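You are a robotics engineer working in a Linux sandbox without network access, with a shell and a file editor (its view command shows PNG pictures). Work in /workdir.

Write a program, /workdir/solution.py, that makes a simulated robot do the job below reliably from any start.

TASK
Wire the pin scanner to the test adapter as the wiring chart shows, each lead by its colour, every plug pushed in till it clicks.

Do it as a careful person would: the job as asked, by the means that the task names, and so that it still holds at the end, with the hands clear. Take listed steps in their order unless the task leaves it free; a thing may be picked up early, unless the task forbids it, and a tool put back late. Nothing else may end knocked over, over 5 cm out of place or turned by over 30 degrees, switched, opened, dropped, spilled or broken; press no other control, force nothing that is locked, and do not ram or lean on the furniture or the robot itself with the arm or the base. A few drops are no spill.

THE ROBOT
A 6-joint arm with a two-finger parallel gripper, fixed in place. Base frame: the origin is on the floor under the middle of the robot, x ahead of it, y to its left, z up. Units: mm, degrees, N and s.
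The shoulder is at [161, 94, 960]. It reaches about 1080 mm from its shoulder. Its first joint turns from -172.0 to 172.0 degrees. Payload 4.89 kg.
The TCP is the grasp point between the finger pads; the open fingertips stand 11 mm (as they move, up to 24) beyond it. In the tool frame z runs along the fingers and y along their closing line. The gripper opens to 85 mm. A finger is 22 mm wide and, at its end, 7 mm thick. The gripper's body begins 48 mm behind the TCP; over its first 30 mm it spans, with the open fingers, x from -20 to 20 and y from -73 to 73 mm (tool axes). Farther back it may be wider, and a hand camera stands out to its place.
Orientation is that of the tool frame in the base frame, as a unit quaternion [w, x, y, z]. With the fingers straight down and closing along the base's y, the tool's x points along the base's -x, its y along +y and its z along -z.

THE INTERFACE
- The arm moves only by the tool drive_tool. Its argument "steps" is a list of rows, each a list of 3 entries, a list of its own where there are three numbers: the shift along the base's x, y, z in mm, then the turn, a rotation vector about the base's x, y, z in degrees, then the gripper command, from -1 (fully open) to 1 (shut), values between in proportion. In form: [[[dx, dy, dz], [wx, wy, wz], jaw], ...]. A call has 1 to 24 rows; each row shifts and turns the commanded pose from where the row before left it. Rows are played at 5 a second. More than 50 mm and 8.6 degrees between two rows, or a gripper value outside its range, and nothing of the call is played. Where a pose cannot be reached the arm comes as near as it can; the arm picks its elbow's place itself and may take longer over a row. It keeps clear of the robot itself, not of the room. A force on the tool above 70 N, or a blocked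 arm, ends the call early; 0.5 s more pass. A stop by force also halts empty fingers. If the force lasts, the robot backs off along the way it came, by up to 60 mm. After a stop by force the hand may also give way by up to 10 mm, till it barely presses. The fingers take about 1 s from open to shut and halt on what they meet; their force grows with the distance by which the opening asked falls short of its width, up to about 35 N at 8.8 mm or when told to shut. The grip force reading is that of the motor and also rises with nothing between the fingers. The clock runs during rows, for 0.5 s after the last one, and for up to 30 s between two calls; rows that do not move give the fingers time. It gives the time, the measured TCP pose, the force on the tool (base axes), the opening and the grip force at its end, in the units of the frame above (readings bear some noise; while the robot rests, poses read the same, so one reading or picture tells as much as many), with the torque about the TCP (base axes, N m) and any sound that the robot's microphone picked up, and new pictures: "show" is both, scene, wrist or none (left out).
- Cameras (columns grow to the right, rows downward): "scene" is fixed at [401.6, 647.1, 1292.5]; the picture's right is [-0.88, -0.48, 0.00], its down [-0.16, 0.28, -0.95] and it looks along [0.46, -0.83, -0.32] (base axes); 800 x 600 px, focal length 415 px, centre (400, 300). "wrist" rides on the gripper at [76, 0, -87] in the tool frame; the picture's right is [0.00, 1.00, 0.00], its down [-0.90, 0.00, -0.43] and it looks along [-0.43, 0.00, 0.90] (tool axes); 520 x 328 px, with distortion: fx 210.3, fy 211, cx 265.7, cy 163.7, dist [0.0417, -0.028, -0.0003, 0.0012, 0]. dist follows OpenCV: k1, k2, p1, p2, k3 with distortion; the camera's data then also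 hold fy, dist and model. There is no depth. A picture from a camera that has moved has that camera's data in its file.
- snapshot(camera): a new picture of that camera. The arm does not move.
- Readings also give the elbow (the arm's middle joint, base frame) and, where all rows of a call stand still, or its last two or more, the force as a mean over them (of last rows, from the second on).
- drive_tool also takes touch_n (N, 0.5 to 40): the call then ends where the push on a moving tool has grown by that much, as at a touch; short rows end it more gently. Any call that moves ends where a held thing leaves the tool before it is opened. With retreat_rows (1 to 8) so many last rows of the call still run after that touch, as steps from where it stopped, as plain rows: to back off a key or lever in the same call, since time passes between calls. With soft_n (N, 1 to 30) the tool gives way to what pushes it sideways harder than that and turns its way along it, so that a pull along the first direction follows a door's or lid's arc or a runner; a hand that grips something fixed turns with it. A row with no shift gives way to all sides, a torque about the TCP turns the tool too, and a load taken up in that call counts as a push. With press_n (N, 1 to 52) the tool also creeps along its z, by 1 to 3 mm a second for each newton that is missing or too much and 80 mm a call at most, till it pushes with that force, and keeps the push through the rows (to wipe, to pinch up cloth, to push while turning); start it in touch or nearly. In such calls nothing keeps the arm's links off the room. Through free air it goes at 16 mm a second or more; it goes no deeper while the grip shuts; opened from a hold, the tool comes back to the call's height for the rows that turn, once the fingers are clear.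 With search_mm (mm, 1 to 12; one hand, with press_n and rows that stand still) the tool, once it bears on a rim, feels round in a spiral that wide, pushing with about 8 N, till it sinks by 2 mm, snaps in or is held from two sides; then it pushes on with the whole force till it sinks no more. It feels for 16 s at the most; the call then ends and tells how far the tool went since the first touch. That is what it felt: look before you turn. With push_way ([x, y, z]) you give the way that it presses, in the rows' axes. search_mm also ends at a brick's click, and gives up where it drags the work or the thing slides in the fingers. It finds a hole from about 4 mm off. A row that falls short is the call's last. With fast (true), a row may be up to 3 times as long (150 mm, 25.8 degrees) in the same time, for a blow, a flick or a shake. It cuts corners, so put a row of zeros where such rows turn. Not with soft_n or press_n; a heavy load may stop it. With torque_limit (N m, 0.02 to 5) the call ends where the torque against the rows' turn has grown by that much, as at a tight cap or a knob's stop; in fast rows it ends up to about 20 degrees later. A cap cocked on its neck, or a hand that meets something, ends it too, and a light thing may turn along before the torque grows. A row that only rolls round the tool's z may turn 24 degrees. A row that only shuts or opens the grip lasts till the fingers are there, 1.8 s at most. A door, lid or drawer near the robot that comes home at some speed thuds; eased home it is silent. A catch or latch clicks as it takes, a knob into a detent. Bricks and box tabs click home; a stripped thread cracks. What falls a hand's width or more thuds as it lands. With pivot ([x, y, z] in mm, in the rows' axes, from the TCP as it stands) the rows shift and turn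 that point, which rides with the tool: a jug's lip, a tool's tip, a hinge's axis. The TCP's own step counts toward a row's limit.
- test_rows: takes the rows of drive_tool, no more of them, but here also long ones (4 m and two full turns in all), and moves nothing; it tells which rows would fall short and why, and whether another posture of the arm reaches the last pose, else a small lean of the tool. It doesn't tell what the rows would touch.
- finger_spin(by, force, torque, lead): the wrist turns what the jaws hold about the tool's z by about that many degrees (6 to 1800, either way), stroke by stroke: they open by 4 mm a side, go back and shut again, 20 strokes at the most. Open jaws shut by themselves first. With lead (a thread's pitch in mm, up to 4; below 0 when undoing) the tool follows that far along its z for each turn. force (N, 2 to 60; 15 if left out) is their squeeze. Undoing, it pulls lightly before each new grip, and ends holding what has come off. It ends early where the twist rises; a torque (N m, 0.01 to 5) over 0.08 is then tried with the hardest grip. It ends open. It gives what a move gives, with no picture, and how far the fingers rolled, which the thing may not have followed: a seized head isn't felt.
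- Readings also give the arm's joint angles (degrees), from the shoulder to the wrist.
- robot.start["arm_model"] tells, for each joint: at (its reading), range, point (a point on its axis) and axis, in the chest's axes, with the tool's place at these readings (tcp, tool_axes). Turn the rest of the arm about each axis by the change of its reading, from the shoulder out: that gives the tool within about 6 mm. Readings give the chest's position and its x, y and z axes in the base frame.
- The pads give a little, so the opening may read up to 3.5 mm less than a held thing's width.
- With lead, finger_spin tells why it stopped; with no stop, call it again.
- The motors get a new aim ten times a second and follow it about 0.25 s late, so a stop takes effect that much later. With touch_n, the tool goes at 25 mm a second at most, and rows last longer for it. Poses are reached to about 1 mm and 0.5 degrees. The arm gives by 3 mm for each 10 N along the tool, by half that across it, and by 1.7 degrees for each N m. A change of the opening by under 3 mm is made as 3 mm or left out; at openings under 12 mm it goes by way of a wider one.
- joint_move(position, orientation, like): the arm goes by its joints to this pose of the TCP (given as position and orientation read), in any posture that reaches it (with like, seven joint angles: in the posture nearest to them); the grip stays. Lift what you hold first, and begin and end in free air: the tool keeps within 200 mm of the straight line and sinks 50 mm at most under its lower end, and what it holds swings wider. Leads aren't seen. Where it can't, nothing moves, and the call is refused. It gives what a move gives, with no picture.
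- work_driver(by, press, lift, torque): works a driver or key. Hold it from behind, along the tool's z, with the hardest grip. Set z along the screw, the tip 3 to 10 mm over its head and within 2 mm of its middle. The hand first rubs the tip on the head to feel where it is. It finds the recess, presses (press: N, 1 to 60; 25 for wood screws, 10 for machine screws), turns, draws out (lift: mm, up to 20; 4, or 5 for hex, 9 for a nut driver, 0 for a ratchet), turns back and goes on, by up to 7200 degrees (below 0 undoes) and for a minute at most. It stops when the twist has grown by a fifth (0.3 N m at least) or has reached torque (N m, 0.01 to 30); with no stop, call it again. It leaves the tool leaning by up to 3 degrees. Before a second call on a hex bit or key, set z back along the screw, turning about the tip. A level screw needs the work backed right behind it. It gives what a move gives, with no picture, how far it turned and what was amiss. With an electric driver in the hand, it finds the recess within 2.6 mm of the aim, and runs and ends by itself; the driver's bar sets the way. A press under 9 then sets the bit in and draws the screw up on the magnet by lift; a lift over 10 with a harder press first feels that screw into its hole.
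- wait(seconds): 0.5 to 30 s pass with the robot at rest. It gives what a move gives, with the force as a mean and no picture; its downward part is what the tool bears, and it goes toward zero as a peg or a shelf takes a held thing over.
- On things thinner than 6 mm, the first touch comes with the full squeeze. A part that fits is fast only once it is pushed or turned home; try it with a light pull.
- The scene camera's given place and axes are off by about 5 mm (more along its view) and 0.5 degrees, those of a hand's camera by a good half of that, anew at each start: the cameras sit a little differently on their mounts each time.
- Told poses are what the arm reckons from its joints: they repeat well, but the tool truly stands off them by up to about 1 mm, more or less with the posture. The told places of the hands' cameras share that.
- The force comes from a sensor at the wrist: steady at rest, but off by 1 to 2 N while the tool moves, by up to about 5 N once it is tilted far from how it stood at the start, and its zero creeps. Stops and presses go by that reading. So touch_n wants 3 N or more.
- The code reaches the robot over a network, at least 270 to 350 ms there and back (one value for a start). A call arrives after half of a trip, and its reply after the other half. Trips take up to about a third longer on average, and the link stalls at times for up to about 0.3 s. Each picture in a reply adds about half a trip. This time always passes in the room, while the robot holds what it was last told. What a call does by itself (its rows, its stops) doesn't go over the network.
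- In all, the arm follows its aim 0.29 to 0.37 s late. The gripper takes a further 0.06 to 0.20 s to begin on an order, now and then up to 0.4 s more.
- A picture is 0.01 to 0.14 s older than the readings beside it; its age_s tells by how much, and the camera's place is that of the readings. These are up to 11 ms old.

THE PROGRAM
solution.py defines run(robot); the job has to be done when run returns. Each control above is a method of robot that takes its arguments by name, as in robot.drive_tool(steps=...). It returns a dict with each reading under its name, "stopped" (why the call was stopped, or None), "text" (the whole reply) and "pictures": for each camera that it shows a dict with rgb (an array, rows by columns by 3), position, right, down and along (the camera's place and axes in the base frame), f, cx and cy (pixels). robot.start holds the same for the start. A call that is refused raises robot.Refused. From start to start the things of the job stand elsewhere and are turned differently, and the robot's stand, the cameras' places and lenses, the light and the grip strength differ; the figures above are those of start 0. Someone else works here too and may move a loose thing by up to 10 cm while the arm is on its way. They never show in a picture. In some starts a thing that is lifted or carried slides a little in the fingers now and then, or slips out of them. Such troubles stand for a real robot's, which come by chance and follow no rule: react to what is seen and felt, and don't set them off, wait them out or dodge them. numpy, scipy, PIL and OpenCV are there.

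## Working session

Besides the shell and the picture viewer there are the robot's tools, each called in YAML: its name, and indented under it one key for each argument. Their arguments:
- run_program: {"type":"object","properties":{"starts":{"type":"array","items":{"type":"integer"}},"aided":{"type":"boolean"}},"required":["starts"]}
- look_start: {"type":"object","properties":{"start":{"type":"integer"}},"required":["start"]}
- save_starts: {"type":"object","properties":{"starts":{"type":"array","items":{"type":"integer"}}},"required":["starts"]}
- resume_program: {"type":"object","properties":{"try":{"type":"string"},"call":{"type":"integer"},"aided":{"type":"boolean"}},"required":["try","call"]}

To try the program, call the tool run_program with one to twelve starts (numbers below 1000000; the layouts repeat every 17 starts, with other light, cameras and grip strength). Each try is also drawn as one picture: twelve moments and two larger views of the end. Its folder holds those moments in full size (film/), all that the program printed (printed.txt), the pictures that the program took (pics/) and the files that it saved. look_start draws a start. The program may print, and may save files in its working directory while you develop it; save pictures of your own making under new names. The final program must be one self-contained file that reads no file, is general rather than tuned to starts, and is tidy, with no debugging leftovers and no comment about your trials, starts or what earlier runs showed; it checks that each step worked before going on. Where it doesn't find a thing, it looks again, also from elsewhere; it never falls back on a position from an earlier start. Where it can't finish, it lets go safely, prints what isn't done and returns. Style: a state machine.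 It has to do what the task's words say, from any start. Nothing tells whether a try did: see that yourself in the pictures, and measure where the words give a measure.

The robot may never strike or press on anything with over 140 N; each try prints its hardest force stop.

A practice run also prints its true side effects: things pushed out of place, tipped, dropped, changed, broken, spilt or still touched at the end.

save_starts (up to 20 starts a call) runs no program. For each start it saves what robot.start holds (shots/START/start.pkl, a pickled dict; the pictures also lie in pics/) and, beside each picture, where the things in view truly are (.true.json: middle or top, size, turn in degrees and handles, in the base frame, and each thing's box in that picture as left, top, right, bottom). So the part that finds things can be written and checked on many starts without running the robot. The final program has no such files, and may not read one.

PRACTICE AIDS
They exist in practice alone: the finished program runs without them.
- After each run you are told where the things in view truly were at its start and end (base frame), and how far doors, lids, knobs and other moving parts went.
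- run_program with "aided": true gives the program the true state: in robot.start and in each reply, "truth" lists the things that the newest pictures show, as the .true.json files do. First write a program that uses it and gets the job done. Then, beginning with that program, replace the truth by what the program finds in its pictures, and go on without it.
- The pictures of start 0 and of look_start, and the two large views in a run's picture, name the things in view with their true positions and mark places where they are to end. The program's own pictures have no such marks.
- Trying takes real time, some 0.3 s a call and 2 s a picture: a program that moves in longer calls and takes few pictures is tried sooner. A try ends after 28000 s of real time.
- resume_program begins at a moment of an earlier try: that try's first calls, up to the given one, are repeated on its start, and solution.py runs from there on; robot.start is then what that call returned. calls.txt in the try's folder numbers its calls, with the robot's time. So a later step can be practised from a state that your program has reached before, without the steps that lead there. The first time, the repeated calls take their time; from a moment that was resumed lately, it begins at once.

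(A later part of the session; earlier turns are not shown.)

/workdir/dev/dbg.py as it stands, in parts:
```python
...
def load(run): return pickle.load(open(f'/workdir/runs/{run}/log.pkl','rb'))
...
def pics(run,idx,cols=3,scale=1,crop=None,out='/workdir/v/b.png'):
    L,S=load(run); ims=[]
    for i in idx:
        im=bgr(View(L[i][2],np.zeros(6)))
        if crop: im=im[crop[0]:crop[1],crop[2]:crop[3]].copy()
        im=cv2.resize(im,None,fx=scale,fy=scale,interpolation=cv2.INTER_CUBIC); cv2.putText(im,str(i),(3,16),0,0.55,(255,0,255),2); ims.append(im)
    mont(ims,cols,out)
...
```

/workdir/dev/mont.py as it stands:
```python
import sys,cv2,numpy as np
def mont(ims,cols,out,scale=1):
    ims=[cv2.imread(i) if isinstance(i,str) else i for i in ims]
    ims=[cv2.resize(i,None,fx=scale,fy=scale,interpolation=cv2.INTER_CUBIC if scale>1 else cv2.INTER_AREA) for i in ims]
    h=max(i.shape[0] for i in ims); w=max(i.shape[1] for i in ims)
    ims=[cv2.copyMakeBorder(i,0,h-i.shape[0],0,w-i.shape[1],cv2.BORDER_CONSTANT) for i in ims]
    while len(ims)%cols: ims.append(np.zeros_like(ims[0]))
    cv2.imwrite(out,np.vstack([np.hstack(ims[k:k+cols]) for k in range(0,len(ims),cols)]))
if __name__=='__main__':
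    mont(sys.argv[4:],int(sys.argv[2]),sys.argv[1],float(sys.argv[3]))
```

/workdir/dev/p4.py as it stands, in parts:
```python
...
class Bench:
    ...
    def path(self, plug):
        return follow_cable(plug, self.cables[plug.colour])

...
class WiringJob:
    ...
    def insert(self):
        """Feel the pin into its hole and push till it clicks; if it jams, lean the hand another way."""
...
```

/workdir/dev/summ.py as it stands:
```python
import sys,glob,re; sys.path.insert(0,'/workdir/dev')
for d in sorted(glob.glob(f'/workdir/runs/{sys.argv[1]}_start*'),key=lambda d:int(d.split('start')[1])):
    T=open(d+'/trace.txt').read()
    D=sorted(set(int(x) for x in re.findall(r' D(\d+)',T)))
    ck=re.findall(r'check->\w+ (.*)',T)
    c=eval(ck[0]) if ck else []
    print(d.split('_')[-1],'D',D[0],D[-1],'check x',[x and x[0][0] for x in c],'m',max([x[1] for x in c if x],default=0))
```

run_program:
  starts: [17,18,19,20,21,22,23,24,25,26,27,28]

```text
start 17: the program ran to its end; ended at 508 s after 180 calls; force stops 0; side effects: none; picture: runs/011_start17/film.png
truly, at the start (base frame, mm): red lead middle [723.0, -420.0, 743.0]; red plug middle [680.0, -280.0, 747.0], turned 162.0 degrees; red plug middle [752.0, -276.0, 747.0], turned 42.0 degrees; blue lead middle [839.0, 87.0, 743.0]; blue plug middle [777.0, -45.0, 747.0], turned -5.0 degrees; blue plug middle [848.0, -59.0, 747.0], turned 157.0 degrees; yellow lead middle [813.0, -384.0, 743.0]; yellow plug middle [788.0, -239.0, 747.0], turned 10.0 degrees; yellow plug middle [860.0, -245.0, 747.0], turned 8.0 degrees; green lead middle [668.0, -20.0, 743.0]; green plug middle [665.0, -167.0, 747.0], turned 29.0 degrees; green plug middle [734.0, -151.0, 747.0], turned -172.0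 degrees
truly, at the end (base frame, mm): red lead middle [777.0, -206.0, 767.0]; red plug middle [883.0, -23.0, 785.0], turned -81.0 degrees; red plug middle [883.0, -373.0, 785.0], turned 114.0 degrees; blue lead middle [752.0, -171.0, 760.0]; blue plug middle [883.0, -282.0, 785.0], turned -77.0 degrees; blue plug middle [883.0, -67.0, 785.0], turned 88.0 degrees; yellow lead middle [770.0, -255.0, 763.0]; yellow plug middle [883.0, -113.0, 785.0], turned -88.0 degrees; yellow plug middle [883.0, -417.0, 785.0], turned 62.0 degrees; green lead middle [748.0, -238.0, 759.0]; green plug middle [883.0, -327.0, 785.0], turned -86.0 degrees; green plug middle [883.0, -157.0, 785.0], turned -96.0 degrees
All plugs have clicked home.
b yL y g y r g b rC r check8 t=508

start 18: the program ran to its end; ended at 460 s after 165 calls; force stops 0; side effects: none; picture: runs/011_start18/film.png
truly, at the start (base frame, mm): red lead middle [774.0, -212.0, 743.0]; red plug middle [749.0, -68.0, 747.0], turned 144.0 degrees; red plug middle [821.0, -73.0, 747.0], turned 42.0 degrees; blue lead middle [792.0, 290.0, 743.0]; blue plug middle [765.0, 146.0, 747.0], turned 8.0 degrees; blue plug middle [836.0, 150.0, 747.0], turned 171.0 degrees; yellow lead middle [817.0, -252.0, 744.0]; yellow plug middle [783.0, -109.0, 747.0], turned 180.0 degrees; yellow plug middle [855.0, -111.0, 747.0], turned 178.0 degrees; green lead middle [730.0, 217.0, 743.0]; green plug middle [698.0, 110.0, 747.0], turned -25.0 degrees; green plug middle [756.0, 67.0, 747.0], turned 139.0 degrees
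truly, at the end (base frame, mm): red lead middle [776.0, 2.0, 766.0]; red plug middle [883.0, 177.0, 785.0], turned -107.0 degrees; red plug middle [883.0, -172.0, 785.0], turned 98.0 degrees; blue lead middle [752.0, 31.0, 761.0]; blue plug middle [883.0, -83.0, 785.0], turned -65.0 degrees; blue plug middle [883.0, 133.0, 785.0], turned -56.0 degrees; yellow lead middle [765.0, -66.0, 761.0]; yellow plug middle [883.0, 87.0, 785.0], turned 120.0 degrees; yellow plug middle [883.0, -217.0, 785.0], turned 94.0 degrees; green lead middle [753.0, -62.0, 758.0]; green plug middle [883.0, -128.0, 785.0], turned -65.0 degrees; green plug middle [883.0, 43.0, 785.0], turned -57.0 degrees
All plugs have clicked home.
y b r g y r gL g b check8 t=459

start 19: the program ran to its end; ended at 643 s after 233 calls; force stops 0; side effects: none; picture: runs/011_start19/film.png
truly, at the start (base frame, mm): red lead middle [578.0, -435.0, 743.0]; red plug middle [588.0, -289.0, 747.0], turned -9.0 degrees; red plug middle [653.0, -310.0, 747.0], turned 157.0 degrees; blue lead middle [739.0, 56.0, 743.0]; blue plug middle [698.0, -77.0, 747.0], turned -9.0 degrees; blue plug middle [768.0, -92.0, 747.0], turned 163.0 degrees; yellow lead middle [657.0, -354.0, 743.0]; yellow plug middle [658.0, -209.0, 747.0], turned 45.0 degrees; yellow plug middle [730.0, -224.0, 747.0], turned 13.0 degrees; green lead middle [552.0, 38.0, 742.0]; green plug middle [551.0, -109.0, 747.0], turned -167.0 degrees; green plug middle [621.0, -91.0, 747.0], turned -168.0 degrees
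truly, at the end (base frame, mm): red lead middle [678.0, -156.0, 764.0]; red plug middle [783.0, 27.0, 785.0], turned -174.0 degrees; red plug middle [783.0, -323.0, 785.0], turned -92.0 degrees; blue lead middle [652.0, -127.0, 761.0]; blue plug middle [783.0, -233.0, 785.0], turned -80.0 degrees; blue plug middle [783.0, -18.0, 785.0], turned -93.0 degrees; yellow lead middle [671.0, -203.0, 761.0]; yellow plug middle [783.0, -63.0, 785.0], turned -107.0 degrees; yellow plug middle [783.0, -367.0, 785.0], turned -87.0 degrees; green lead middle [649.0, -182.0, 759.0]; green plug middle [783.0, -277.0, 786.0], turned -79.0 degrees; green plug middle [783.0, -107.0, 785.0], turned -84.0 degrees
All plugs have clicked home.
y bL b rL r g y rL r g bC bC b check8 check8 t=643

start 20: the program ran to its end; ended at 459 s after 165 calls; force stops 0; side effects: none; picture: runs/011_start20/film.png
truly, at the start (base frame, mm): red lead middle [628.0, -386.0, 743.0]; red plug middle [592.0, -244.0, 747.0], turned 159.0 degrees; red plug middle [664.0, -244.0, 747.0], turned 41.0 degrees; blue lead middle [806.0, -16.0, 743.0]; blue plug middle [743.0, -134.0, 747.0], turned -25.0 degrees; blue plug middle [806.0, -168.0, 747.0], turned 147.0 degrees; yellow lead middle [744.0, -382.0, 743.0]; yellow plug middle [719.0, -238.0, 747.0], turned 9.0 degrees; yellow plug middle [791.0, -244.0, 747.0], turned 8.0 degrees; green lead middle [761.0, 83.0, 743.0]; green plug middle [710.0, -55.0, 747.0], turned 18.0 degrees; green plug middle [782.0, -62.0, 747.0], turned 167.0 degrees
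truly, at the end (base frame, mm): red lead middle [726.0, -148.0, 768.0]; red plug middle [833.0, 27.0, 785.0], turned -96.0 degrees; red plug middle [833.0, -322.0, 785.0], turned 99.0 degrees; blue lead middle [703.0, -135.0, 759.0]; blue plug middle [833.0, -233.0, 785.0], turned 88.0 degrees; blue plug middle [833.0, -18.0, 785.0], turned -93.0 degrees; yellow lead middle [715.0, -214.0, 763.0]; yellow plug middle [833.0, -63.0, 785.0], turned 93.0 degrees; yellow plug middle [833.0, -367.0, 785.0], turned 100.0 degrees; green lead middle [698.0, -190.0, 760.0]; green plug middle [833.0, -277.0, 785.0], turned 119.0 degrees; green plug middle [833.0, -108.0, 785.0], turned -87.0 degrees
All plugs have clicked home.
y b r g b y gL g r check8 t=459

start 21: the program ran to its end; ended at 682 s after 246 calls; force stops 0; side effects: none; picture: runs/011_start21/film.png
truly, at the start (base frame, mm): red lead middle [683.0, -222.0, 743.0]; red plug middle [613.0, -93.0, 747.0], turned 173.0 degrees; red plug middle [682.0, -75.0, 747.0], turned 55.0 degrees; blue lead middle [813.0, 203.0, 743.0]; blue plug middle [737.0, 89.0, 747.0], turned -27.0 degrees; blue plug middle [798.0, 52.0, 747.0], turned 143.0 degrees; yellow lead middle [796.0, -199.0, 743.0]; yellow plug middle [742.0, -63.0, 747.0], turned 21.0 degrees; yellow plug middle [813.0, -53.0, 747.0], turned 20.0 degrees; green lead middle [618.0, 151.0, 743.0]; green plug middle [617.0, 5.0, 747.0], turned 31.0 degrees; green plug middle [687.0, 22.0, 747.0], turned -171.0 degrees
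truly, at the end (base frame, mm): red lead middle [729.0, -4.0, 763.0]; red plug middle [833.0, 177.0, 785.0], turned 113.0 degrees; red plug middle [833.0, -172.0, 785.0], turned 85.0 degrees; blue lead middle [708.0, 19.0, 761.0]; blue plug middle [833.0, -82.0, 785.0], turned -92.0 degrees; blue plug middle [833.0, 133.0, 785.0], turned -105.0 degrees; yellow lead middle [722.0, -53.0, 760.0]; yellow plug middle [833.0, 87.0, 785.0], turned -91.0 degrees; yellow plug middle [833.0, -217.0, 785.0], turned -125.0 degrees; green lead middle [699.0, -33.0, 759.0]; green plug middle [833.0, -128.0, 785.0], turned -83.0 degrees; green plug middle [833.0, 42.0, 785.0], turned -94.0 degrees
All plugs have clicked home.
bL b yL y g y r r g bC bC bC-miss bC b check8 check8 t=682

start 22: the program ran to its end; ended at 1695 s after 540 calls; force stops 0; side effects: none; picture: runs/011_start22/film.png
truly, at the start (base frame, mm): red lead middle [558.0, -245.0, 744.0]; red plug middle [550.0, -101.0, 747.0], turned -152.0 degrees; red plug middle [618.0, -111.0, 747.0], turned -38.0 degrees; blue lead middle [722.0, 163.0, 743.0]; blue plug middle [690.0, 23.0, 747.0], turned 1.0 degrees; blue plug middle [761.0, 20.0, 747.0], turned 177.0 degrees; yellow lead middle [570.0, -184.0, 743.0]; yellow plug middle [600.0, -42.0, 747.0], turned 149.0 degrees; yellow plug middle [667.0, -72.0, 747.0], turned 151.0 degrees; green lead middle [680.0, 301.0, 744.0]; green plug middle [578.0, 187.0, 747.0], turned -15.0 degrees; green plug middle [652.0, 163.0, 747.0], turned 169.0 degrees
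truly, at the end (base frame, mm): red lead middle [676.0, -10.0, 764.0]; red plug middle [782.0, 176.0, 785.0], turned -87.0 degrees; red plug middle [782.0, -171.0, 785.0], turned -83.0 degrees; blue lead middle [656.0, 37.0, 757.0]; blue plug middle [782.0, -82.0, 784.0], turned 122.0 degrees; blue plug middle [783.0, 132.0, 785.0], turned 144.0 degrees; yellow lead middle [671.0, -55.0, 770.0]; yellow plug middle [783.0, 87.0, 785.0], turned -72.0 degrees; yellow plug middle [783.0, -217.0, 785.0], turned 76.0 degrees; green lead middle [677.0, -40.0, 766.0]; green plug middle [783.0, 43.0, 785.0], turned 88.0 degrees; green plug middle [781.0, -127.0, 784.0], turned -98.0 degrees
All plugs have clicked home.
bL b y r g bL gC y gC gL-miss gC gC gC-miss b gC gC gC gC (pop) check5 rC r gL-miss gC gL g gL gC gC gC gC-miss gC gC gC gC g check8 t=1694

start 23: the program ran to its end; ended at 555 s after 194 calls; force stops 0; side effects: none; picture: runs/011_start23/film.png
truly, at the start (base frame, mm): red lead middle [719.0, -443.0, 743.0]; red plug middle [657.0, -311.0, 747.0], turned 169.0 degrees; red plug middle [728.0, -297.0, 747.0], turned 52.0 degrees; blue lead middle [833.0, 70.0, 743.0]; blue plug middle [773.0, -63.0, 747.0], turned -4.0 degrees; blue plug middle [844.0, -76.0, 747.0], turned 158.0 degrees; yellow lead middle [847.0, -446.0, 743.0]; yellow plug middle [798.0, -308.0, 747.0], turned 19.0 degrees; yellow plug middle [870.0, -301.0, 747.0], turned 17.0 degrees; green lead middle [698.0, -4.0, 743.0]; green plug middle [669.0, -148.0, 747.0], turned 24.0 degrees; green plug middle [741.0, -144.0, 747.0], turned 178.0 degrees
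truly, at the end (base frame, mm): red lead middle [777.0, -206.0, 766.0]; red plug middle [883.0, -23.0, 785.0], turned -133.0 degrees; red plug middle [883.0, -373.0, 785.0], turned -174.0 degrees; blue lead middle [752.0, -173.0, 760.0]; blue plug middle [883.0, -282.0, 785.0], turned -79.0 degrees; blue plug middle [883.0, -68.0, 785.0], turned 87.0 degrees; yellow lead middle [770.0, -254.0, 763.0]; yellow plug middle [883.0, -113.0, 785.0], turned -101.0 degrees; yellow plug middle [883.0, -417.0, 785.0], turned -172.0 degrees; green lead middle [750.0, -222.0, 761.0]; green plug middle [883.0, -328.0, 785.0], turned -64.0 degrees; green plug middle [883.0, -158.0, 785.0], turned 62.0 degrees
All plugs have clicked home.
b yL y b g y rL r r gC g check8 t=554

start 24: the program ran to its end; ended at 408 s after 150 calls; force stops 0; side effects: none; picture: runs/011_start24/film.png
truly, at the start (base frame, mm): red lead middle [721.0, -378.0, 744.0]; red plug middle [702.0, -233.0, 747.0], turned 168.0 degrees; red plug middle [773.0, -241.0, 747.0], turned 159.0 degrees; blue lead middle [764.0, 241.0, 743.0]; blue plug middle [722.0, 101.0, 747.0], turned 6.0 degrees; blue plug middle [793.0, 97.0, 747.0], turned 163.0 degrees; yellow lead middle [699.0, -250.0, 743.0]; yellow plug middle [702.0, -103.0, 747.0], turned 5.0 degrees; yellow plug middle [772.0, -122.0, 747.0], turned 0.0 degrees; green lead middle [665.0, 140.0, 743.0]; green plug middle [641.0, -1.0, 747.0], turned 8.0 degrees; green plug middle [712.0, -2.0, 747.0], turned 176.0 degrees
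truly, at the end (base frame, mm): red lead middle [727.0, -49.0, 764.0]; red plug middle [833.0, 128.0, 785.0], turned -88.0 degrees; red plug middle [833.0, -222.0, 785.0], turned -85.0 degrees; blue lead middle [702.0, -19.0, 761.0]; blue plug middle [833.0, -133.0, 785.0], turned -93.0 degrees; blue plug middle [833.0, 83.0, 785.0], turned 81.0 degrees; yellow lead middle [715.0, -115.0, 762.0]; yellow plug middle [833.0, 38.0, 785.0], turned -91.0 degrees; yellow plug middle [833.0, -267.0, 785.0], turned -88.0 degrees; green lead middle [698.0, -96.0, 758.0]; green plug middle [833.0, -177.0, 785.0], turned -86.0 degrees; green plug middle [833.0, -7.0, 785.0], turned -85.0 degrees
All plugs have clicked home.
r y b g y g r b check8 t=408

start 25: the program ran to its end; ended at 477 s after 179 calls; force stops 0; side effects: none; picture: runs/011_start25/film.png
truly, at the start (base frame, mm): red lead middle [766.0, -371.0, 743.0]; red plug middle [749.0, -226.0, 747.0], turned 125.0 degrees; red plug middle [820.0, -235.0, 747.0], turned 7.0 degrees; blue lead middle [813.0, 106.0, 743.0]; blue plug middle [794.0, -46.0, 747.0], turned 26.0 degrees; blue plug middle [860.0, -19.0, 747.0], turned -163.0 degrees; yellow lead middle [814.0, -256.0, 743.0]; yellow plug middle [703.0, -159.0, 747.0], turned 37.0 degrees; yellow plug middle [767.0, -126.0, 747.0], turned 31.0 degrees; green lead middle [750.0, 206.0, 743.0]; green plug middle [688.0, 73.0, 747.0], turned 13.0 degrees; green plug middle [759.0, 60.0, 747.0], turned 163.0 degrees
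truly, at the end (base frame, mm): red lead middle [777.0, -106.0, 767.0]; red plug middle [883.0, 77.0, 785.0], turned 106.0 degrees; red plug middle [883.0, -272.0, 785.0], turned 92.0 degrees; blue lead middle [755.0, -57.0, 759.0]; blue plug middle [883.0, -182.0, 785.0], turned 62.0 degrees; blue plug middle [883.0, 33.0, 785.0], turned 90.0 degrees; yellow lead middle [773.0, -162.0, 767.0]; yellow plug middle [883.0, -12.0, 786.0], turned 146.0 degrees; yellow plug middle [883.0, -317.0, 785.0], turned -106.0 degrees; green lead middle [748.0, -132.0, 761.0]; green plug middle [883.0, -228.0, 786.0], turned -83.0 degrees; green plug middle [883.0, -57.0, 785.0], turned 52.0 degrees
All plugs have clicked home.
b rC rL r y b g y r g check8 t=476

start 26: the program ran to its end; ended at 457 s after 165 calls; force stops 0; side effects: none; picture: runs/011_start26/film.png
truly, at the start (base frame, mm): red lead middle [677.0, -389.0, 743.0]; red plug middle [668.0, -246.0, 747.0], turned 0.0 degrees; red plug middle [740.0, -253.0, 747.0], turned 166.0 degrees; blue lead middle [866.0, 87.0, 743.0]; blue plug middle [798.0, -25.0, 747.0], turned -31.0 degrees; blue plug middle [856.0, -66.0, 747.0], turned 139.0 degrees; yellow lead middle [739.0, -259.0, 743.0]; yellow plug middle [704.0, -116.0, 747.0], turned 32.0 degrees; yellow plug middle [776.0, -117.0, 747.0], turned 19.0 degrees; green lead middle [638.0, 154.0, 739.0]; green plug middle [677.0, 12.0, 747.0], turned -149.0 degrees; green plug middle [739.0, 50.0, 747.0], turned -149.0 degrees
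truly, at the end (base frame, mm): red lead middle [776.0, -98.0, 768.0]; red plug middle [883.0, 77.0, 785.0], turned -99.0 degrees; red plug middle [883.0, -272.0, 785.0], turned -115.0 degrees; blue lead middle [754.0, -87.0, 759.0]; blue plug middle [883.0, -182.0, 785.0], turned 87.0 degrees; blue plug middle [883.0, 32.0, 785.0], turned -105.0 degrees; yellow lead middle [765.0, -167.0, 761.0]; yellow plug middle [883.0, -13.0, 785.0], turned 116.0 degrees; yellow plug middle [883.0, -318.0, 785.0], turned 107.0 degrees; green lead middle [748.0, -133.0, 762.0]; green plug middle [883.0, -228.0, 786.0], turned -76.0 degrees; green plug middle [883.0, -57.0, 785.0], turned -88.0 degrees
All plugs have clicked home.
bL b y r y b g r g check8 t=457

start 27: the program ran to its end; ended at 538 s after 195 calls; force stops 0; side effects: none; picture: runs/011_start27/film.png
truly, at the start (base frame, mm): red lead middle [646.0, -330.0, 743.0]; red plug middle [568.0, -206.0, 747.0], turned 176.0 degrees; red plug middle [637.0, -184.0, 747.0], turned 59.0 degrees; blue lead middle [713.0, 190.0, 743.0]; blue plug middle [695.0, 45.0, 747.0], turned 18.0 degrees; blue plug middle [766.0, 54.0, 747.0], turned 172.0 degrees; yellow lead middle [739.0, -217.0, 742.0]; yellow plug middle [671.0, -93.0, 747.0], turned 28.0 degrees; yellow plug middle [739.0, -69.0, 747.0], turned 24.0 degrees; green lead middle [675.0, 265.0, 744.0]; green plug middle [640.0, 122.0, 747.0], turned 177.0 degrees; green plug middle [712.0, 125.0, 747.0], turned -180.0 degrees
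truly, at the end (base frame, mm): red lead middle [676.0, -47.0, 767.0]; red plug middle [783.0, 127.0, 785.0], turned -158.0 degrees; red plug middle [783.0, -223.0, 785.0], turned -168.0 degrees; blue lead middle [720.0, 23.0, 769.0]; blue plug middle [783.0, 82.0, 786.0], turned -86.0 degrees; blue plug middle [783.0, -132.0, 785.0], turned -76.0 degrees; yellow lead middle [666.0, -123.0, 758.0]; yellow plug middle [783.0, 37.0, 785.0], turned -113.0 degrees; yellow plug middle [783.0, -267.0, 785.0], turned 176.0 degrees; green lead middle [650.0, -79.0, 758.0]; green plug middle [783.0, -177.0, 786.0], turned -63.0 degrees; green plug middle [783.0, -7.0, 785.0], turned -95.0 degrees
All plugs have clicked home.
y bL gL g r b y g bC b r check8 t=538

start 28: the program ran to its end; ended at 571 s after 210 calls; force stops 0; side effects: none; picture: runs/011_start28/film.png
truly, at the start (base frame, mm): red lead middle [675.0, -453.0, 743.0]; red plug middle [703.0, -310.0, 747.0], turned -88.0 degrees; red plug middle [770.0, -341.0, 747.0], turned 3.0 degrees; blue lead middle [762.0, 75.0, 743.0]; blue plug middle [730.0, -68.0, 747.0], turned 8.0 degrees; blue plug middle [802.0, -66.0, 747.0], turned 170.0 degrees; yellow lead middle [731.0, -317.0, 743.0]; yellow plug middle [745.0, -171.0, 747.0], turned 9.0 degrees; yellow plug middle [813.0, -195.0, 747.0], turned -3.0 degrees; green lead middle [617.0, -27.0, 743.0]; green plug middle [627.0, -173.0, 747.0], turned 40.0 degrees; green plug middle [695.0, -151.0, 747.0], turned -167.0 degrees
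truly, at the end (base frame, mm): red lead middle [728.0, -157.0, 767.0]; red plug middle [833.0, 27.0, 785.0], turned -93.0 degrees; red plug middle [833.0, -323.0, 785.0], turned 103.0 degrees; blue lead middle [702.0, -129.0, 760.0]; blue plug middle [833.0, -232.0, 785.0], turned -73.0 degrees; blue plug middle [833.0, -18.0, 785.0], turned 87.0 degrees; yellow lead middle [719.0, -206.0, 763.0]; yellow plug middle [833.0, -63.0, 786.0], turned -166.0 degrees; yellow plug middle [833.0, -367.0, 785.0], turned -103.0 degrees; green lead middle [699.0, -176.0, 761.0]; green plug middle [833.0, -278.0, 786.0], turned -44.0 degrees; green plug middle [833.0, -107.0, 785.0], turned 79.0 degrees
All plugs have clicked home.
b rL r yL y b g rL r y gL g check8 t=571
```

```bash
cd /workdir; python3 dev/summ.py 011; grep 'check->' runs/011_start22/trace.txt | cut -c1-400;  grep 'survey->G\|pop' runs/011_start22/trace.txt | cut -c1-190| sed 's/cpu [0-9.]* //; s/survey->GRASP//; s/ op .*//' | tr -s ' '; python3 dev/dbg.py 011_start22 0 20
```

```text
start17 D 276 280 check x [1.0, 1.0, 1.1, 1.0, 0.6, 0.6, 0.8, 0.9] m 0.01
start18 D 278 280 check x [0.5, 0.4, 0.5, 0.7, 0.4, 0.6, 0.5, 0.7] m 0.01
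start19 D 278 280 check x [-0.4, 0.6, 0.8, 0.9, 0.6, 0.8, 0.6, 1.0] m 0.02
start20 D 278 280 check x [0.7, 0.2, 0.5, 0.7, 0.0, 0.3, 0.6, 0.3] m 0.01
start21 D 276 282 check x [-1.1, 1.4, 1.3, 1.2, 0.7, 0.8, 0.9, 0.7] m 0.01
start22 D 276 280 check x [0.4, -15.8, 0.2, 0.6, 0.7, 0.8] m 0.53
start23 D 280 280 check x [0.6, 0.2, 0.5, 0.6, 0.6, 0.7, 0.5, 0.9] m 0.02
start24 D 278 280 check x [0.6, 0.6, 0.5, 1.0, -0.0, -0.2, -0.1, -0.0] m 0.01
start25 D 278 280 check x [0.9, 0.7, 0.8, 1.0, 0.8, 0.8, 0.7, 0.8] m 0.02
start26 D 278 280 check x [0.9, 0.4, 0.7, 1.1, 0.1, 0.1, 0.5, 0.2] m 0.01
start27 D 278 280 check x [0.2, 0.3, 0.3, 0.5, 0.6, 0.5, 0.5, 0.5] m 0.05
start28 D 276 280 check x [1.0, 1.0, 1.2, 1.1, 0.4, 0.6, 0.3, 0.6] m 0.01
818s [279-282] cpu 1.8 check->SURVEY [([0.4, 0.2, 0.5], 0.01), ([-15.8, 4.7, 2.1], 0.53), ([0.2, -0.1, 0.7], 0.01), ([0.6, 0.1, -0.3], 0.01), ([0.7, -0.1, -0.1], 0.01), ([0.8, 0.8, -0.0], 0.01)]
1690s [535-538] cpu 1.1 check->FINISH [([0.4, 0.1, 0.4], 0.01), ([0.3, -0.1, 0.5], 0.01), ([-0.5, -1.3, 0.7], 0.01), ([0.3, 0.3, 1.2], 0.01), ([0.0, 0.9, -0.1], 0.01), ([-0.1, 0.9, -0.4], 0.01), ([-0.3, 0.4, -1.4], 0.01), ([-0.9, 0.5, -0.7], 0.02)]
40s [9-12] n=8 D280 blue-scanner seen 1 at [761. 20. 748.] yaw -85 pitch 0 m 0.01 LIGHT d=0 roll 14
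81s [24-27] n=8 D278 blue-scanner seen 1 at [730. -20. 747.] yaw -103 pitch 2 m 0.01 FIRM d=0 roll 0
129s [41-44] n=7 D280 yellow-adapter seen 1 at [667. -74. 746.] yaw 64 pitch 2 m 0.01 FIRM d=0 roll 0
175s [58-61] n=6 D280 red-adapter seen 1 at [ 617. -113. 746.] yaw 77 pitch 1 m 0.01 FIRM d=0 roll 0
221s [75-78] n=5 D278 green-scanner seen 1 at [655. 163. 747.] yaw -124 pitch -0 m 0.01 FIRM d=0 roll 0
270s [92-95] n=4 D278 blue-adapter seen 1 at [696. 53. 747.] yaw -93 pitch 1 m 0.02 LIGHT d=8 roll 14
321s [107-113] n=6 D278 green-adapter seen 0 at [510. 175. 755.] yaw 161 pitch 0 m 0.00 CABLE d=33 roll 0.0
404s [126-132] n=4 D278 yellow-scanner seen 1 at [600. -44. 747.] yaw 63 pitch 2 m 0.01 FIRM d=0 roll 0
475s [146-149] n=3 D280 green-adapter seen 1 at [775. 22. 747.] yaw -21 pitch -1 m 0.03 CABLE d=116 roll 0.0
509s [160-163] n=3 D276 green-adapter seen 1 at [767. 20. 746.] yaw -20 pitch 4 m 0.09 LIGHT d=0 roll 18
531s [167-170] n=3 D278 green-adapter seen 1 at [767. 20. 746.] yaw -20 pitch 4 m 0.08 CABLE d=118 roll 0.0
567s [181-184] n=3 D278 green-adapter seen 1 at [773. 19. 747.] yaw -22 pitch 2 m 0.03 CABLE d=114 roll 0.0
599s [195-198] n=3 D280 green-adapter seen 1 at [775. 19. 747.] yaw -25 pitch 2 m 0.03 CABLE d=118 roll 0.0
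626s [206-209] n=3 D278 blue-adapter seen 1 at [679. -10. 747.] yaw -63 pitch 1 m 0.02 FIRM d=0 roll 0
672s [223-226] n=2 D278 green-adapter seen 1 at [777. 20. 748.] yaw -36 pitch 2 m 0.05 CABLE d=163 roll 0.0
704s [237-240] n=2 D280 green-adapter seen 1 at [774. 25. 747.] yaw -27 pitch 1 m 0.04 CABLE d=60 roll 0.0
736s [251-254] n=2 D278 green-adapter seen 1 at [775. 24. 748.] yaw -28 pitch 2 m 0.08 CABLE d=110 roll 0.0
777s [265-268] n=2 D278 green-adapter seen 1 at [775. 25. 748.] yaw -28 pitch 2 m 0.06 CABLE d=126 roll 0.0
 # 275 heard pop | 5: the force on the tool changed by as much as was asked; th | None [654.2, 61.4, 796.3] [-0.9, -0.6, 0.2] 2.4
849s [283-289] n=5 D276 red-scanner seen 1 at [602. 77. 747.] yaw 105 pitch 2 m 0.04 CABLE d=33 roll 0.0
924s [300-306] n=6 D276 red-scanner seen 1 at [622. 41. 747.] yaw 89 pitch 2 m 0.02 FIRM d=3 roll 0
1015s [320-326] n=4 D278 green-scanner seen 1 at [767. 39. 748.] yaw 22 pitch -2 m 0.16 LIGHT d=8 roll 0
1069s [331-337] n=5 D278 green-scanner seen 1 at [767. 38. 748.] yaw 23 pitch -3 m 0.14 CABLE d=49 roll 0.0
1117s [348-351] n=2 D280 green-adapter seen 1 at [735. 8. 749.] yaw 17 pitch 11 m 0.03 LIGHT d=15 roll 0
1160s [363-366] n=2 D278 green-adapter seen 1 at [730. -31. 747.] yaw -22 pitch 2 m 0.01 FIRM d=0 roll 0
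1203s [380-383] n=1 D276 green-scanner seen 1 at [794. -8. 747.] yaw 23 pitch 2 m 0.01 LIGHT d=15 roll -14
1261s [395-401] n=3 D278 green-scanner seen 0 at [ 699. -125. 784.] yaw -82 pitch 0 m 0.00 CABLE d=32 roll 0.0
1320s [412-415] n=1 D280 green-scanner seen 1 at [ 773. -112. 747.] yaw -72 pitch 2 m 0.05 CABLE d=118 roll 0.0
1355s [426-429] n=1 D280 green-scanner seen 1 at [ 760. -105. 747.] yaw -74 pitch 0 m 0.05 CABLE d=138 roll 0.0
1391s [440-443] n=1 D280 green-scanner seen 1 at [ 740. -108. 749.] yaw -86 pitch -11 m 0.07 CABLE d=47 roll 0.0
1462s [459-462] n=1 D280 green-scanner seen 1 at [ 742. -117. 747.] yaw -94 pitch 2 m 0.10 CABLE d=129 roll 0.0
1503s [473-476] n=1 D280 green-scanner seen 1 at [ 738. -148. 749.] yaw -83 pitch 8 m 0.11 CABLE d=151 roll 0.0
1560s [487-493] n=3 D280 green-scanner seen 1 at [ 691. -124. 749.] yaw -49 pitch -14 m 0.17 CABLE d=64 roll 0.0
1603s [504-507] n=1 D280 green-scanner seen 1 at [ 687. -107. 749.] yaw -28 pitch -8 m 0.06 CABLE d=81 roll 0.0
1639s [518-521] n=1 D280 green-scanner seen 1 at [ 584. -247. 747.] yaw -108 pitch 1 m 0.01 FIRM d=0 roll 0
```

View /workdir/v/a.png

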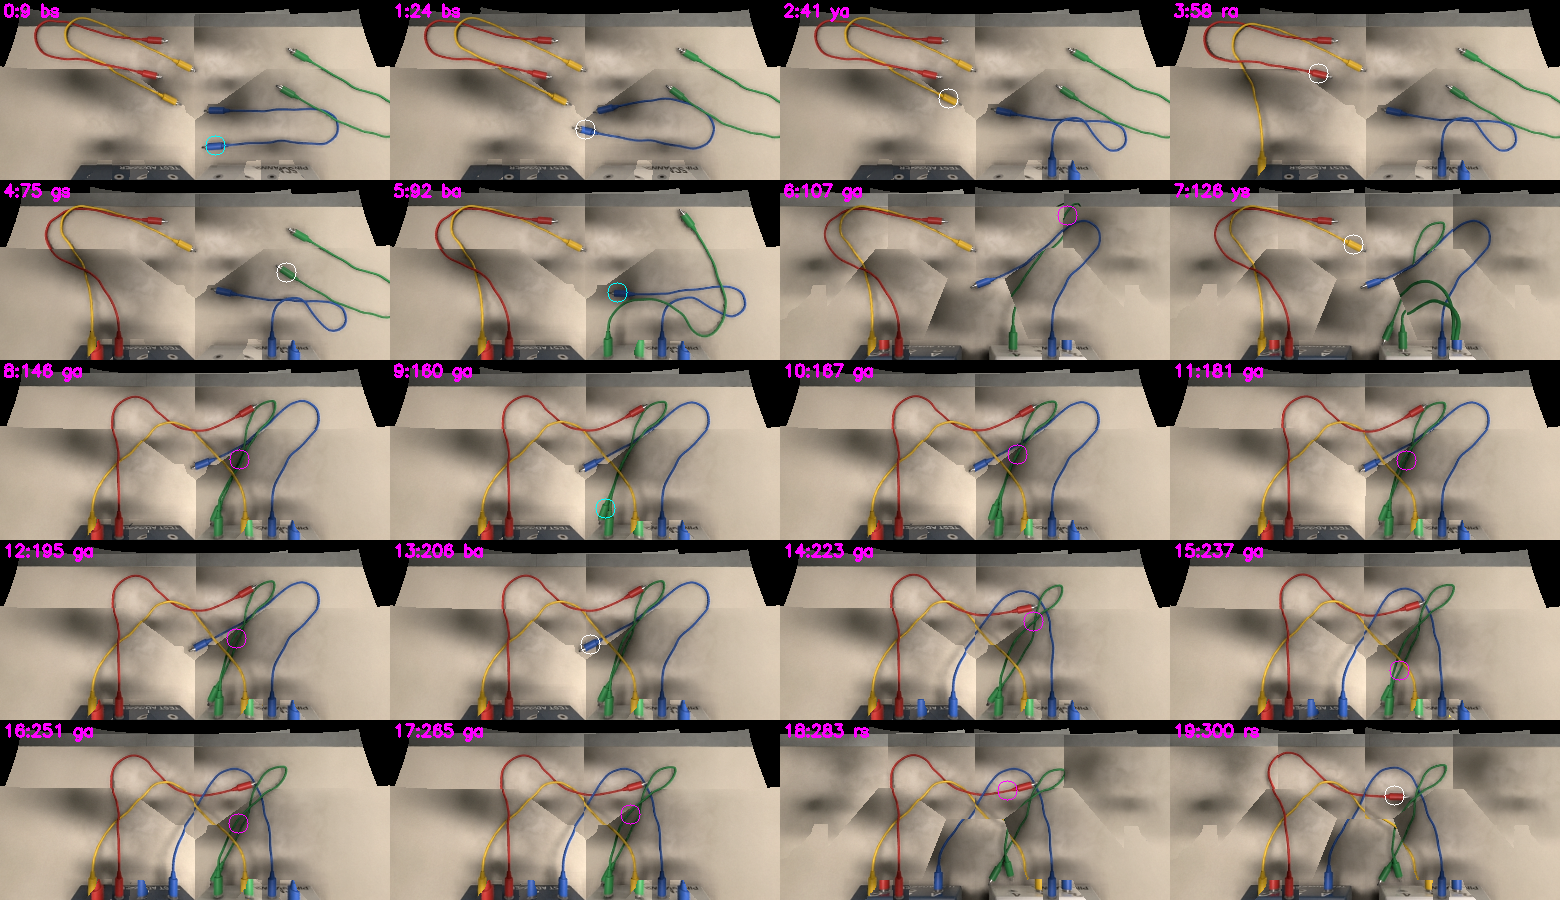

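```bash
cd /workdir; tail -n 8 runs/011_start22/trace.txt | cut -c1-200; cat > /tmp/a.py <<'E'
import sys; sys.path.insert(0,'/workdir/dev')
from dbg import *
L,S=load('011_start22')
for i in range(525,535):
    n,k,r=L[i]; print(i,len(k['steps']),k.get('touch_n'),r['position'],r['ft_force'],r['grip_width'],str(r['stopped'])[:30])
pics('011_start22',[519,520,535,537],2)
import glob
for d in sorted(glob.glob('runs/011*')):
    L,S=load(d[5:]); F=[]
    for name,i0,i1,st in S:
        if name=='carry': F.append(round(max(np.linalg.norm(L[i][2]['ft_force']) for i in range(i0,i1+1)),1))
    print(d[-7:],*F)
E
python3 /tmp/a.py; grep -h 'insert->' runs/011_start*/trace.txt | awk '{print $7,$9,$11}' | sort -n | awk 'NR<=4||NR>=92' | tr '\n' ';'; ls runs/011_start22/film
```

```text
1639s [518-521] cpu 1.8 survey->GRASP n=1 D280 green-scanner seen 1 at [ 584. -247.  747.] yaw -108 pitch 1 m 0.01 FIRM d=0 roll 0 op 22.0
1654s [522-526] cpu 0.2 grasp->CARRY w 14.0 z 1.2 inhand [ 0.7  0.  19.3]
1669s [527-530] cpu 0.0 carry->INSERT 
     # 532 heard snap | 10: sank  | [8.9, 0.2, 2.0] [780.9, 41.7, 805.5] [-3.0, -1.3, -0.7] 14.0
1680s [531-534] cpu 0.1 insert->SURVEY slid -0.1 pitch -0.8 m 0.06 lean 10.0
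1680s [535-534] cpu 0.0 survey->CHECK 
1690s [535-538] cpu 1.1 check->FINISH [([0.4, 0.1, 0.4], 0.01), ([0.3, -0.1, 0.5], 0.01), ([-0.5, -1.3, 0.7], 0.01), ([0.3, 0.3, 1.2], 0.01), ([0.0, 0.9, -0.1], 0.01), ([-0.1, 0.9, -0.4], 0.01), ([-0.
1694s [539-540] cpu 0.0 finish->None 
525 6 4 [584.5, -245.7, 766.2] [-1.5, -0.5, 0.6] 22.4 stopped in row 6: the force on
526 3 None [584.4, -245.6, 766.4] [-2.6, -0.6, 0.9] 14.0 None
527 7 None [584.8, -245.9, 860.3] [-1.7, -0.7, -0.9] 14.0 None
528 22 None [716.7, 42.8, 860.2] [-2.1, -1.2, -0.5] 14.0 None
529 10 None [752.5, 41.1, 859.7] [-2.5, -0.7, -0.1] 14.0 None
530 13 6 [757.2, 42.9, 805.0] [-2.0, -0.6, 0.7] 14.0 None
531 3 None [765.7, 41.5, 803.3] [-2.7, -0.5, 0.4] 14.0 None
532 10 None [780.9, 41.7, 805.5] [-3.0, -1.3, -0.7] 14.0 stopped in row 10: it sank and
533 2 None [780.8, 41.5, 804.3] [-2.0, -0.5, 0.2] 22.4 None
534 4 None [780.9, 41.7, 860.5] [-2.0, -0.6, -0.2] 22.4 None
start17 1.6 1.4 1.4 1.6 1.7 1.6 1.8 1.2
start18 1.2 1.0 1.4 1.8 1.3 1.5 1.3 1.3
start19 1.1 1.3 1.0 1.2 1.5 1.2 1.1 1.3
start20 0.5 0.6 0.8 0.9 0.8 1.0 1.0 0.7
start21 0.9 1.1 1.5 1.1 1.4 1.0 1.5 1.8
start22 1.1 1.2 1.0 1.0 1.4 1.3 1.9 2.0 2.6
start23 1.2 2.8 1.1 1.6 1.6 2.3 2.7 1.7
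start24 0.9 1.3 0.8 1.2 1.0 1.4 1.2 1.3
start25 1.1 1.1 1.1 1.6 1.4 1.4 1.2 0.8
start26 1.0 1.1 1.5 1.6 1.1 1.0 1.8 1.1
start27 1.2 1.3 1.2 1.1 1.3 1.1 1.3 1.7
start28 1.0 1.4 1.2 1.7 1.7 1.5 1.4 1.2
-0.7 0.7 0.04;-0.3 -0.1 0.03;-0.3 -0.3 0.03;-0.3 -2.5 0.09;1.7 -1.4 0.05;1.9 -0.7 0.04;1.9 -2.0 0.04;1.9 1.0 0.01;2.5 2.8 0.06;2.6 1.1 0.02;00_0s.png
01_51s.png
02_93s.png
03_162s.png
04_233s.png
05_366s.png
06_537s.png
07_789s.png
08_948s.png
09_1189s.png
10_1405s.png
11_1695s.png
```

View /workdir/v/b.png

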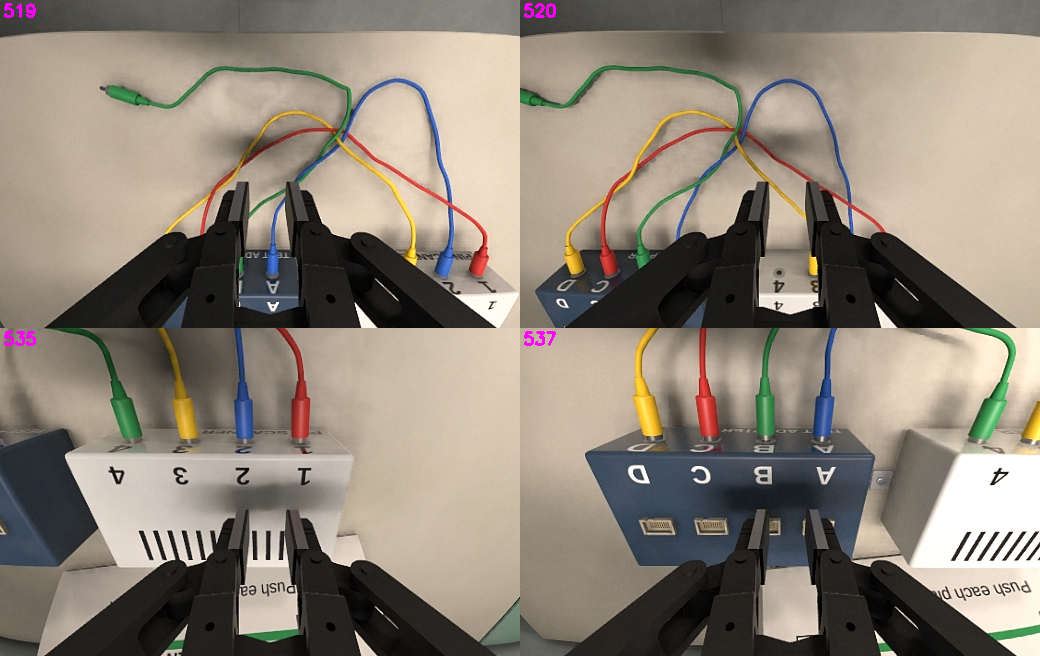

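```bash
cd /workdir; cat > /tmp/a.py <<'E'
import sys; sys.path.insert(0,'/workdir/dev')
from dbg import *
import glob
for d in sorted(glob.glob('runs/008*')+glob.glob('runs/01[01]*')):
    L,S=load(d[5:]); F=[];X=[]
    fx=round(S[0][3]['boxes']['scanner'][0][0]/50)*50
    for n,k,r in L:
        if 'search_mm' in k and r.get('heard'): F.append(r['finger_force']); X.append(r['position'][0]-fx)
    print(d[5:],round(np.median(F),1),'x',np.round(np.percentile(X,[0,50,100]),1),len(F),sum('search_mm' in l[1] for l in L))
E
python3 /tmp/a.py | sort -k2 -n
```

```text
008_start8 22.8 x [-24.4 -20.2 -18.4] 7 18
011_start24 25.6 x [-21.1 -20.3 -18.9] 8 8
010_start14 25.8 x [-23.5 -19.4 -13.5] 8 8
010_start2 25.8 x [-23.4 -18.5 -17.2] 8 8
011_start21 25.8 x [-21.6 -20.7 -19.8] 8 8
011_start20 25.9 x [-23.1 -19.8 -18.1] 8 8
010_start1 27.7 x [-21.1 -19.6 -17.4] 8 10
010_start11 27.8 x [-21.1 -18.7 -16.1] 8 8
011_start17 27.8 x [-22.  -21.1 -18.2] 8 8
008_start12 28.6 x [-25.1 -19.9 -19.2] 8 8
010_start9 29.0 x [-20.3 -18.4 -16.2] 9 9
008_start3 29.8 x [-25.8 -20.  -18.8] 8 15
011_start26 29.8 x [-22.1 -21.2 -19.8] 8 8
010_start6 30.8 x [-20.2 -19.6 -17.8] 8 8
010_start15 31.8 x [-22.8 -19.8 -18.9] 8 9
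011_start23 32.8 x [-20.4 -19.8 -19.2] 8 8
010_start13 32.9 x [-24.  -20.1 -18.9] 8 8
010_start5 32.9 x [-24.7 -21.3 -20.3] 11 13
010_start7 33.8 x [-20.1 -19.6 -18.7] 8 8
008_start0 34.8 x [-20.8 -20.4 -19.9] 8 9
011_start18 34.9 x [-21.3 -20.2 -19.8] 8 8
011_start22 35.0 x [-22.4 -20.3 -19.1] 9 9
011_start27 36.0 x [-25.  -20.4 -19.8] 8 8
010_start4 37.6 x [-25.  -20.4 -19.1] 8 9
011_start28 38.7 x [-21.3 -20.  -19.7] 8 8
011_start25 41.0 x [-26.3 -20.5 -19.5] 8 8
010_start10 41.6 x [-25.4 -20.1 -19.3] 8 8
011_start19 42.8 x [-22.2 -21.1 -19.6] 8 8
```

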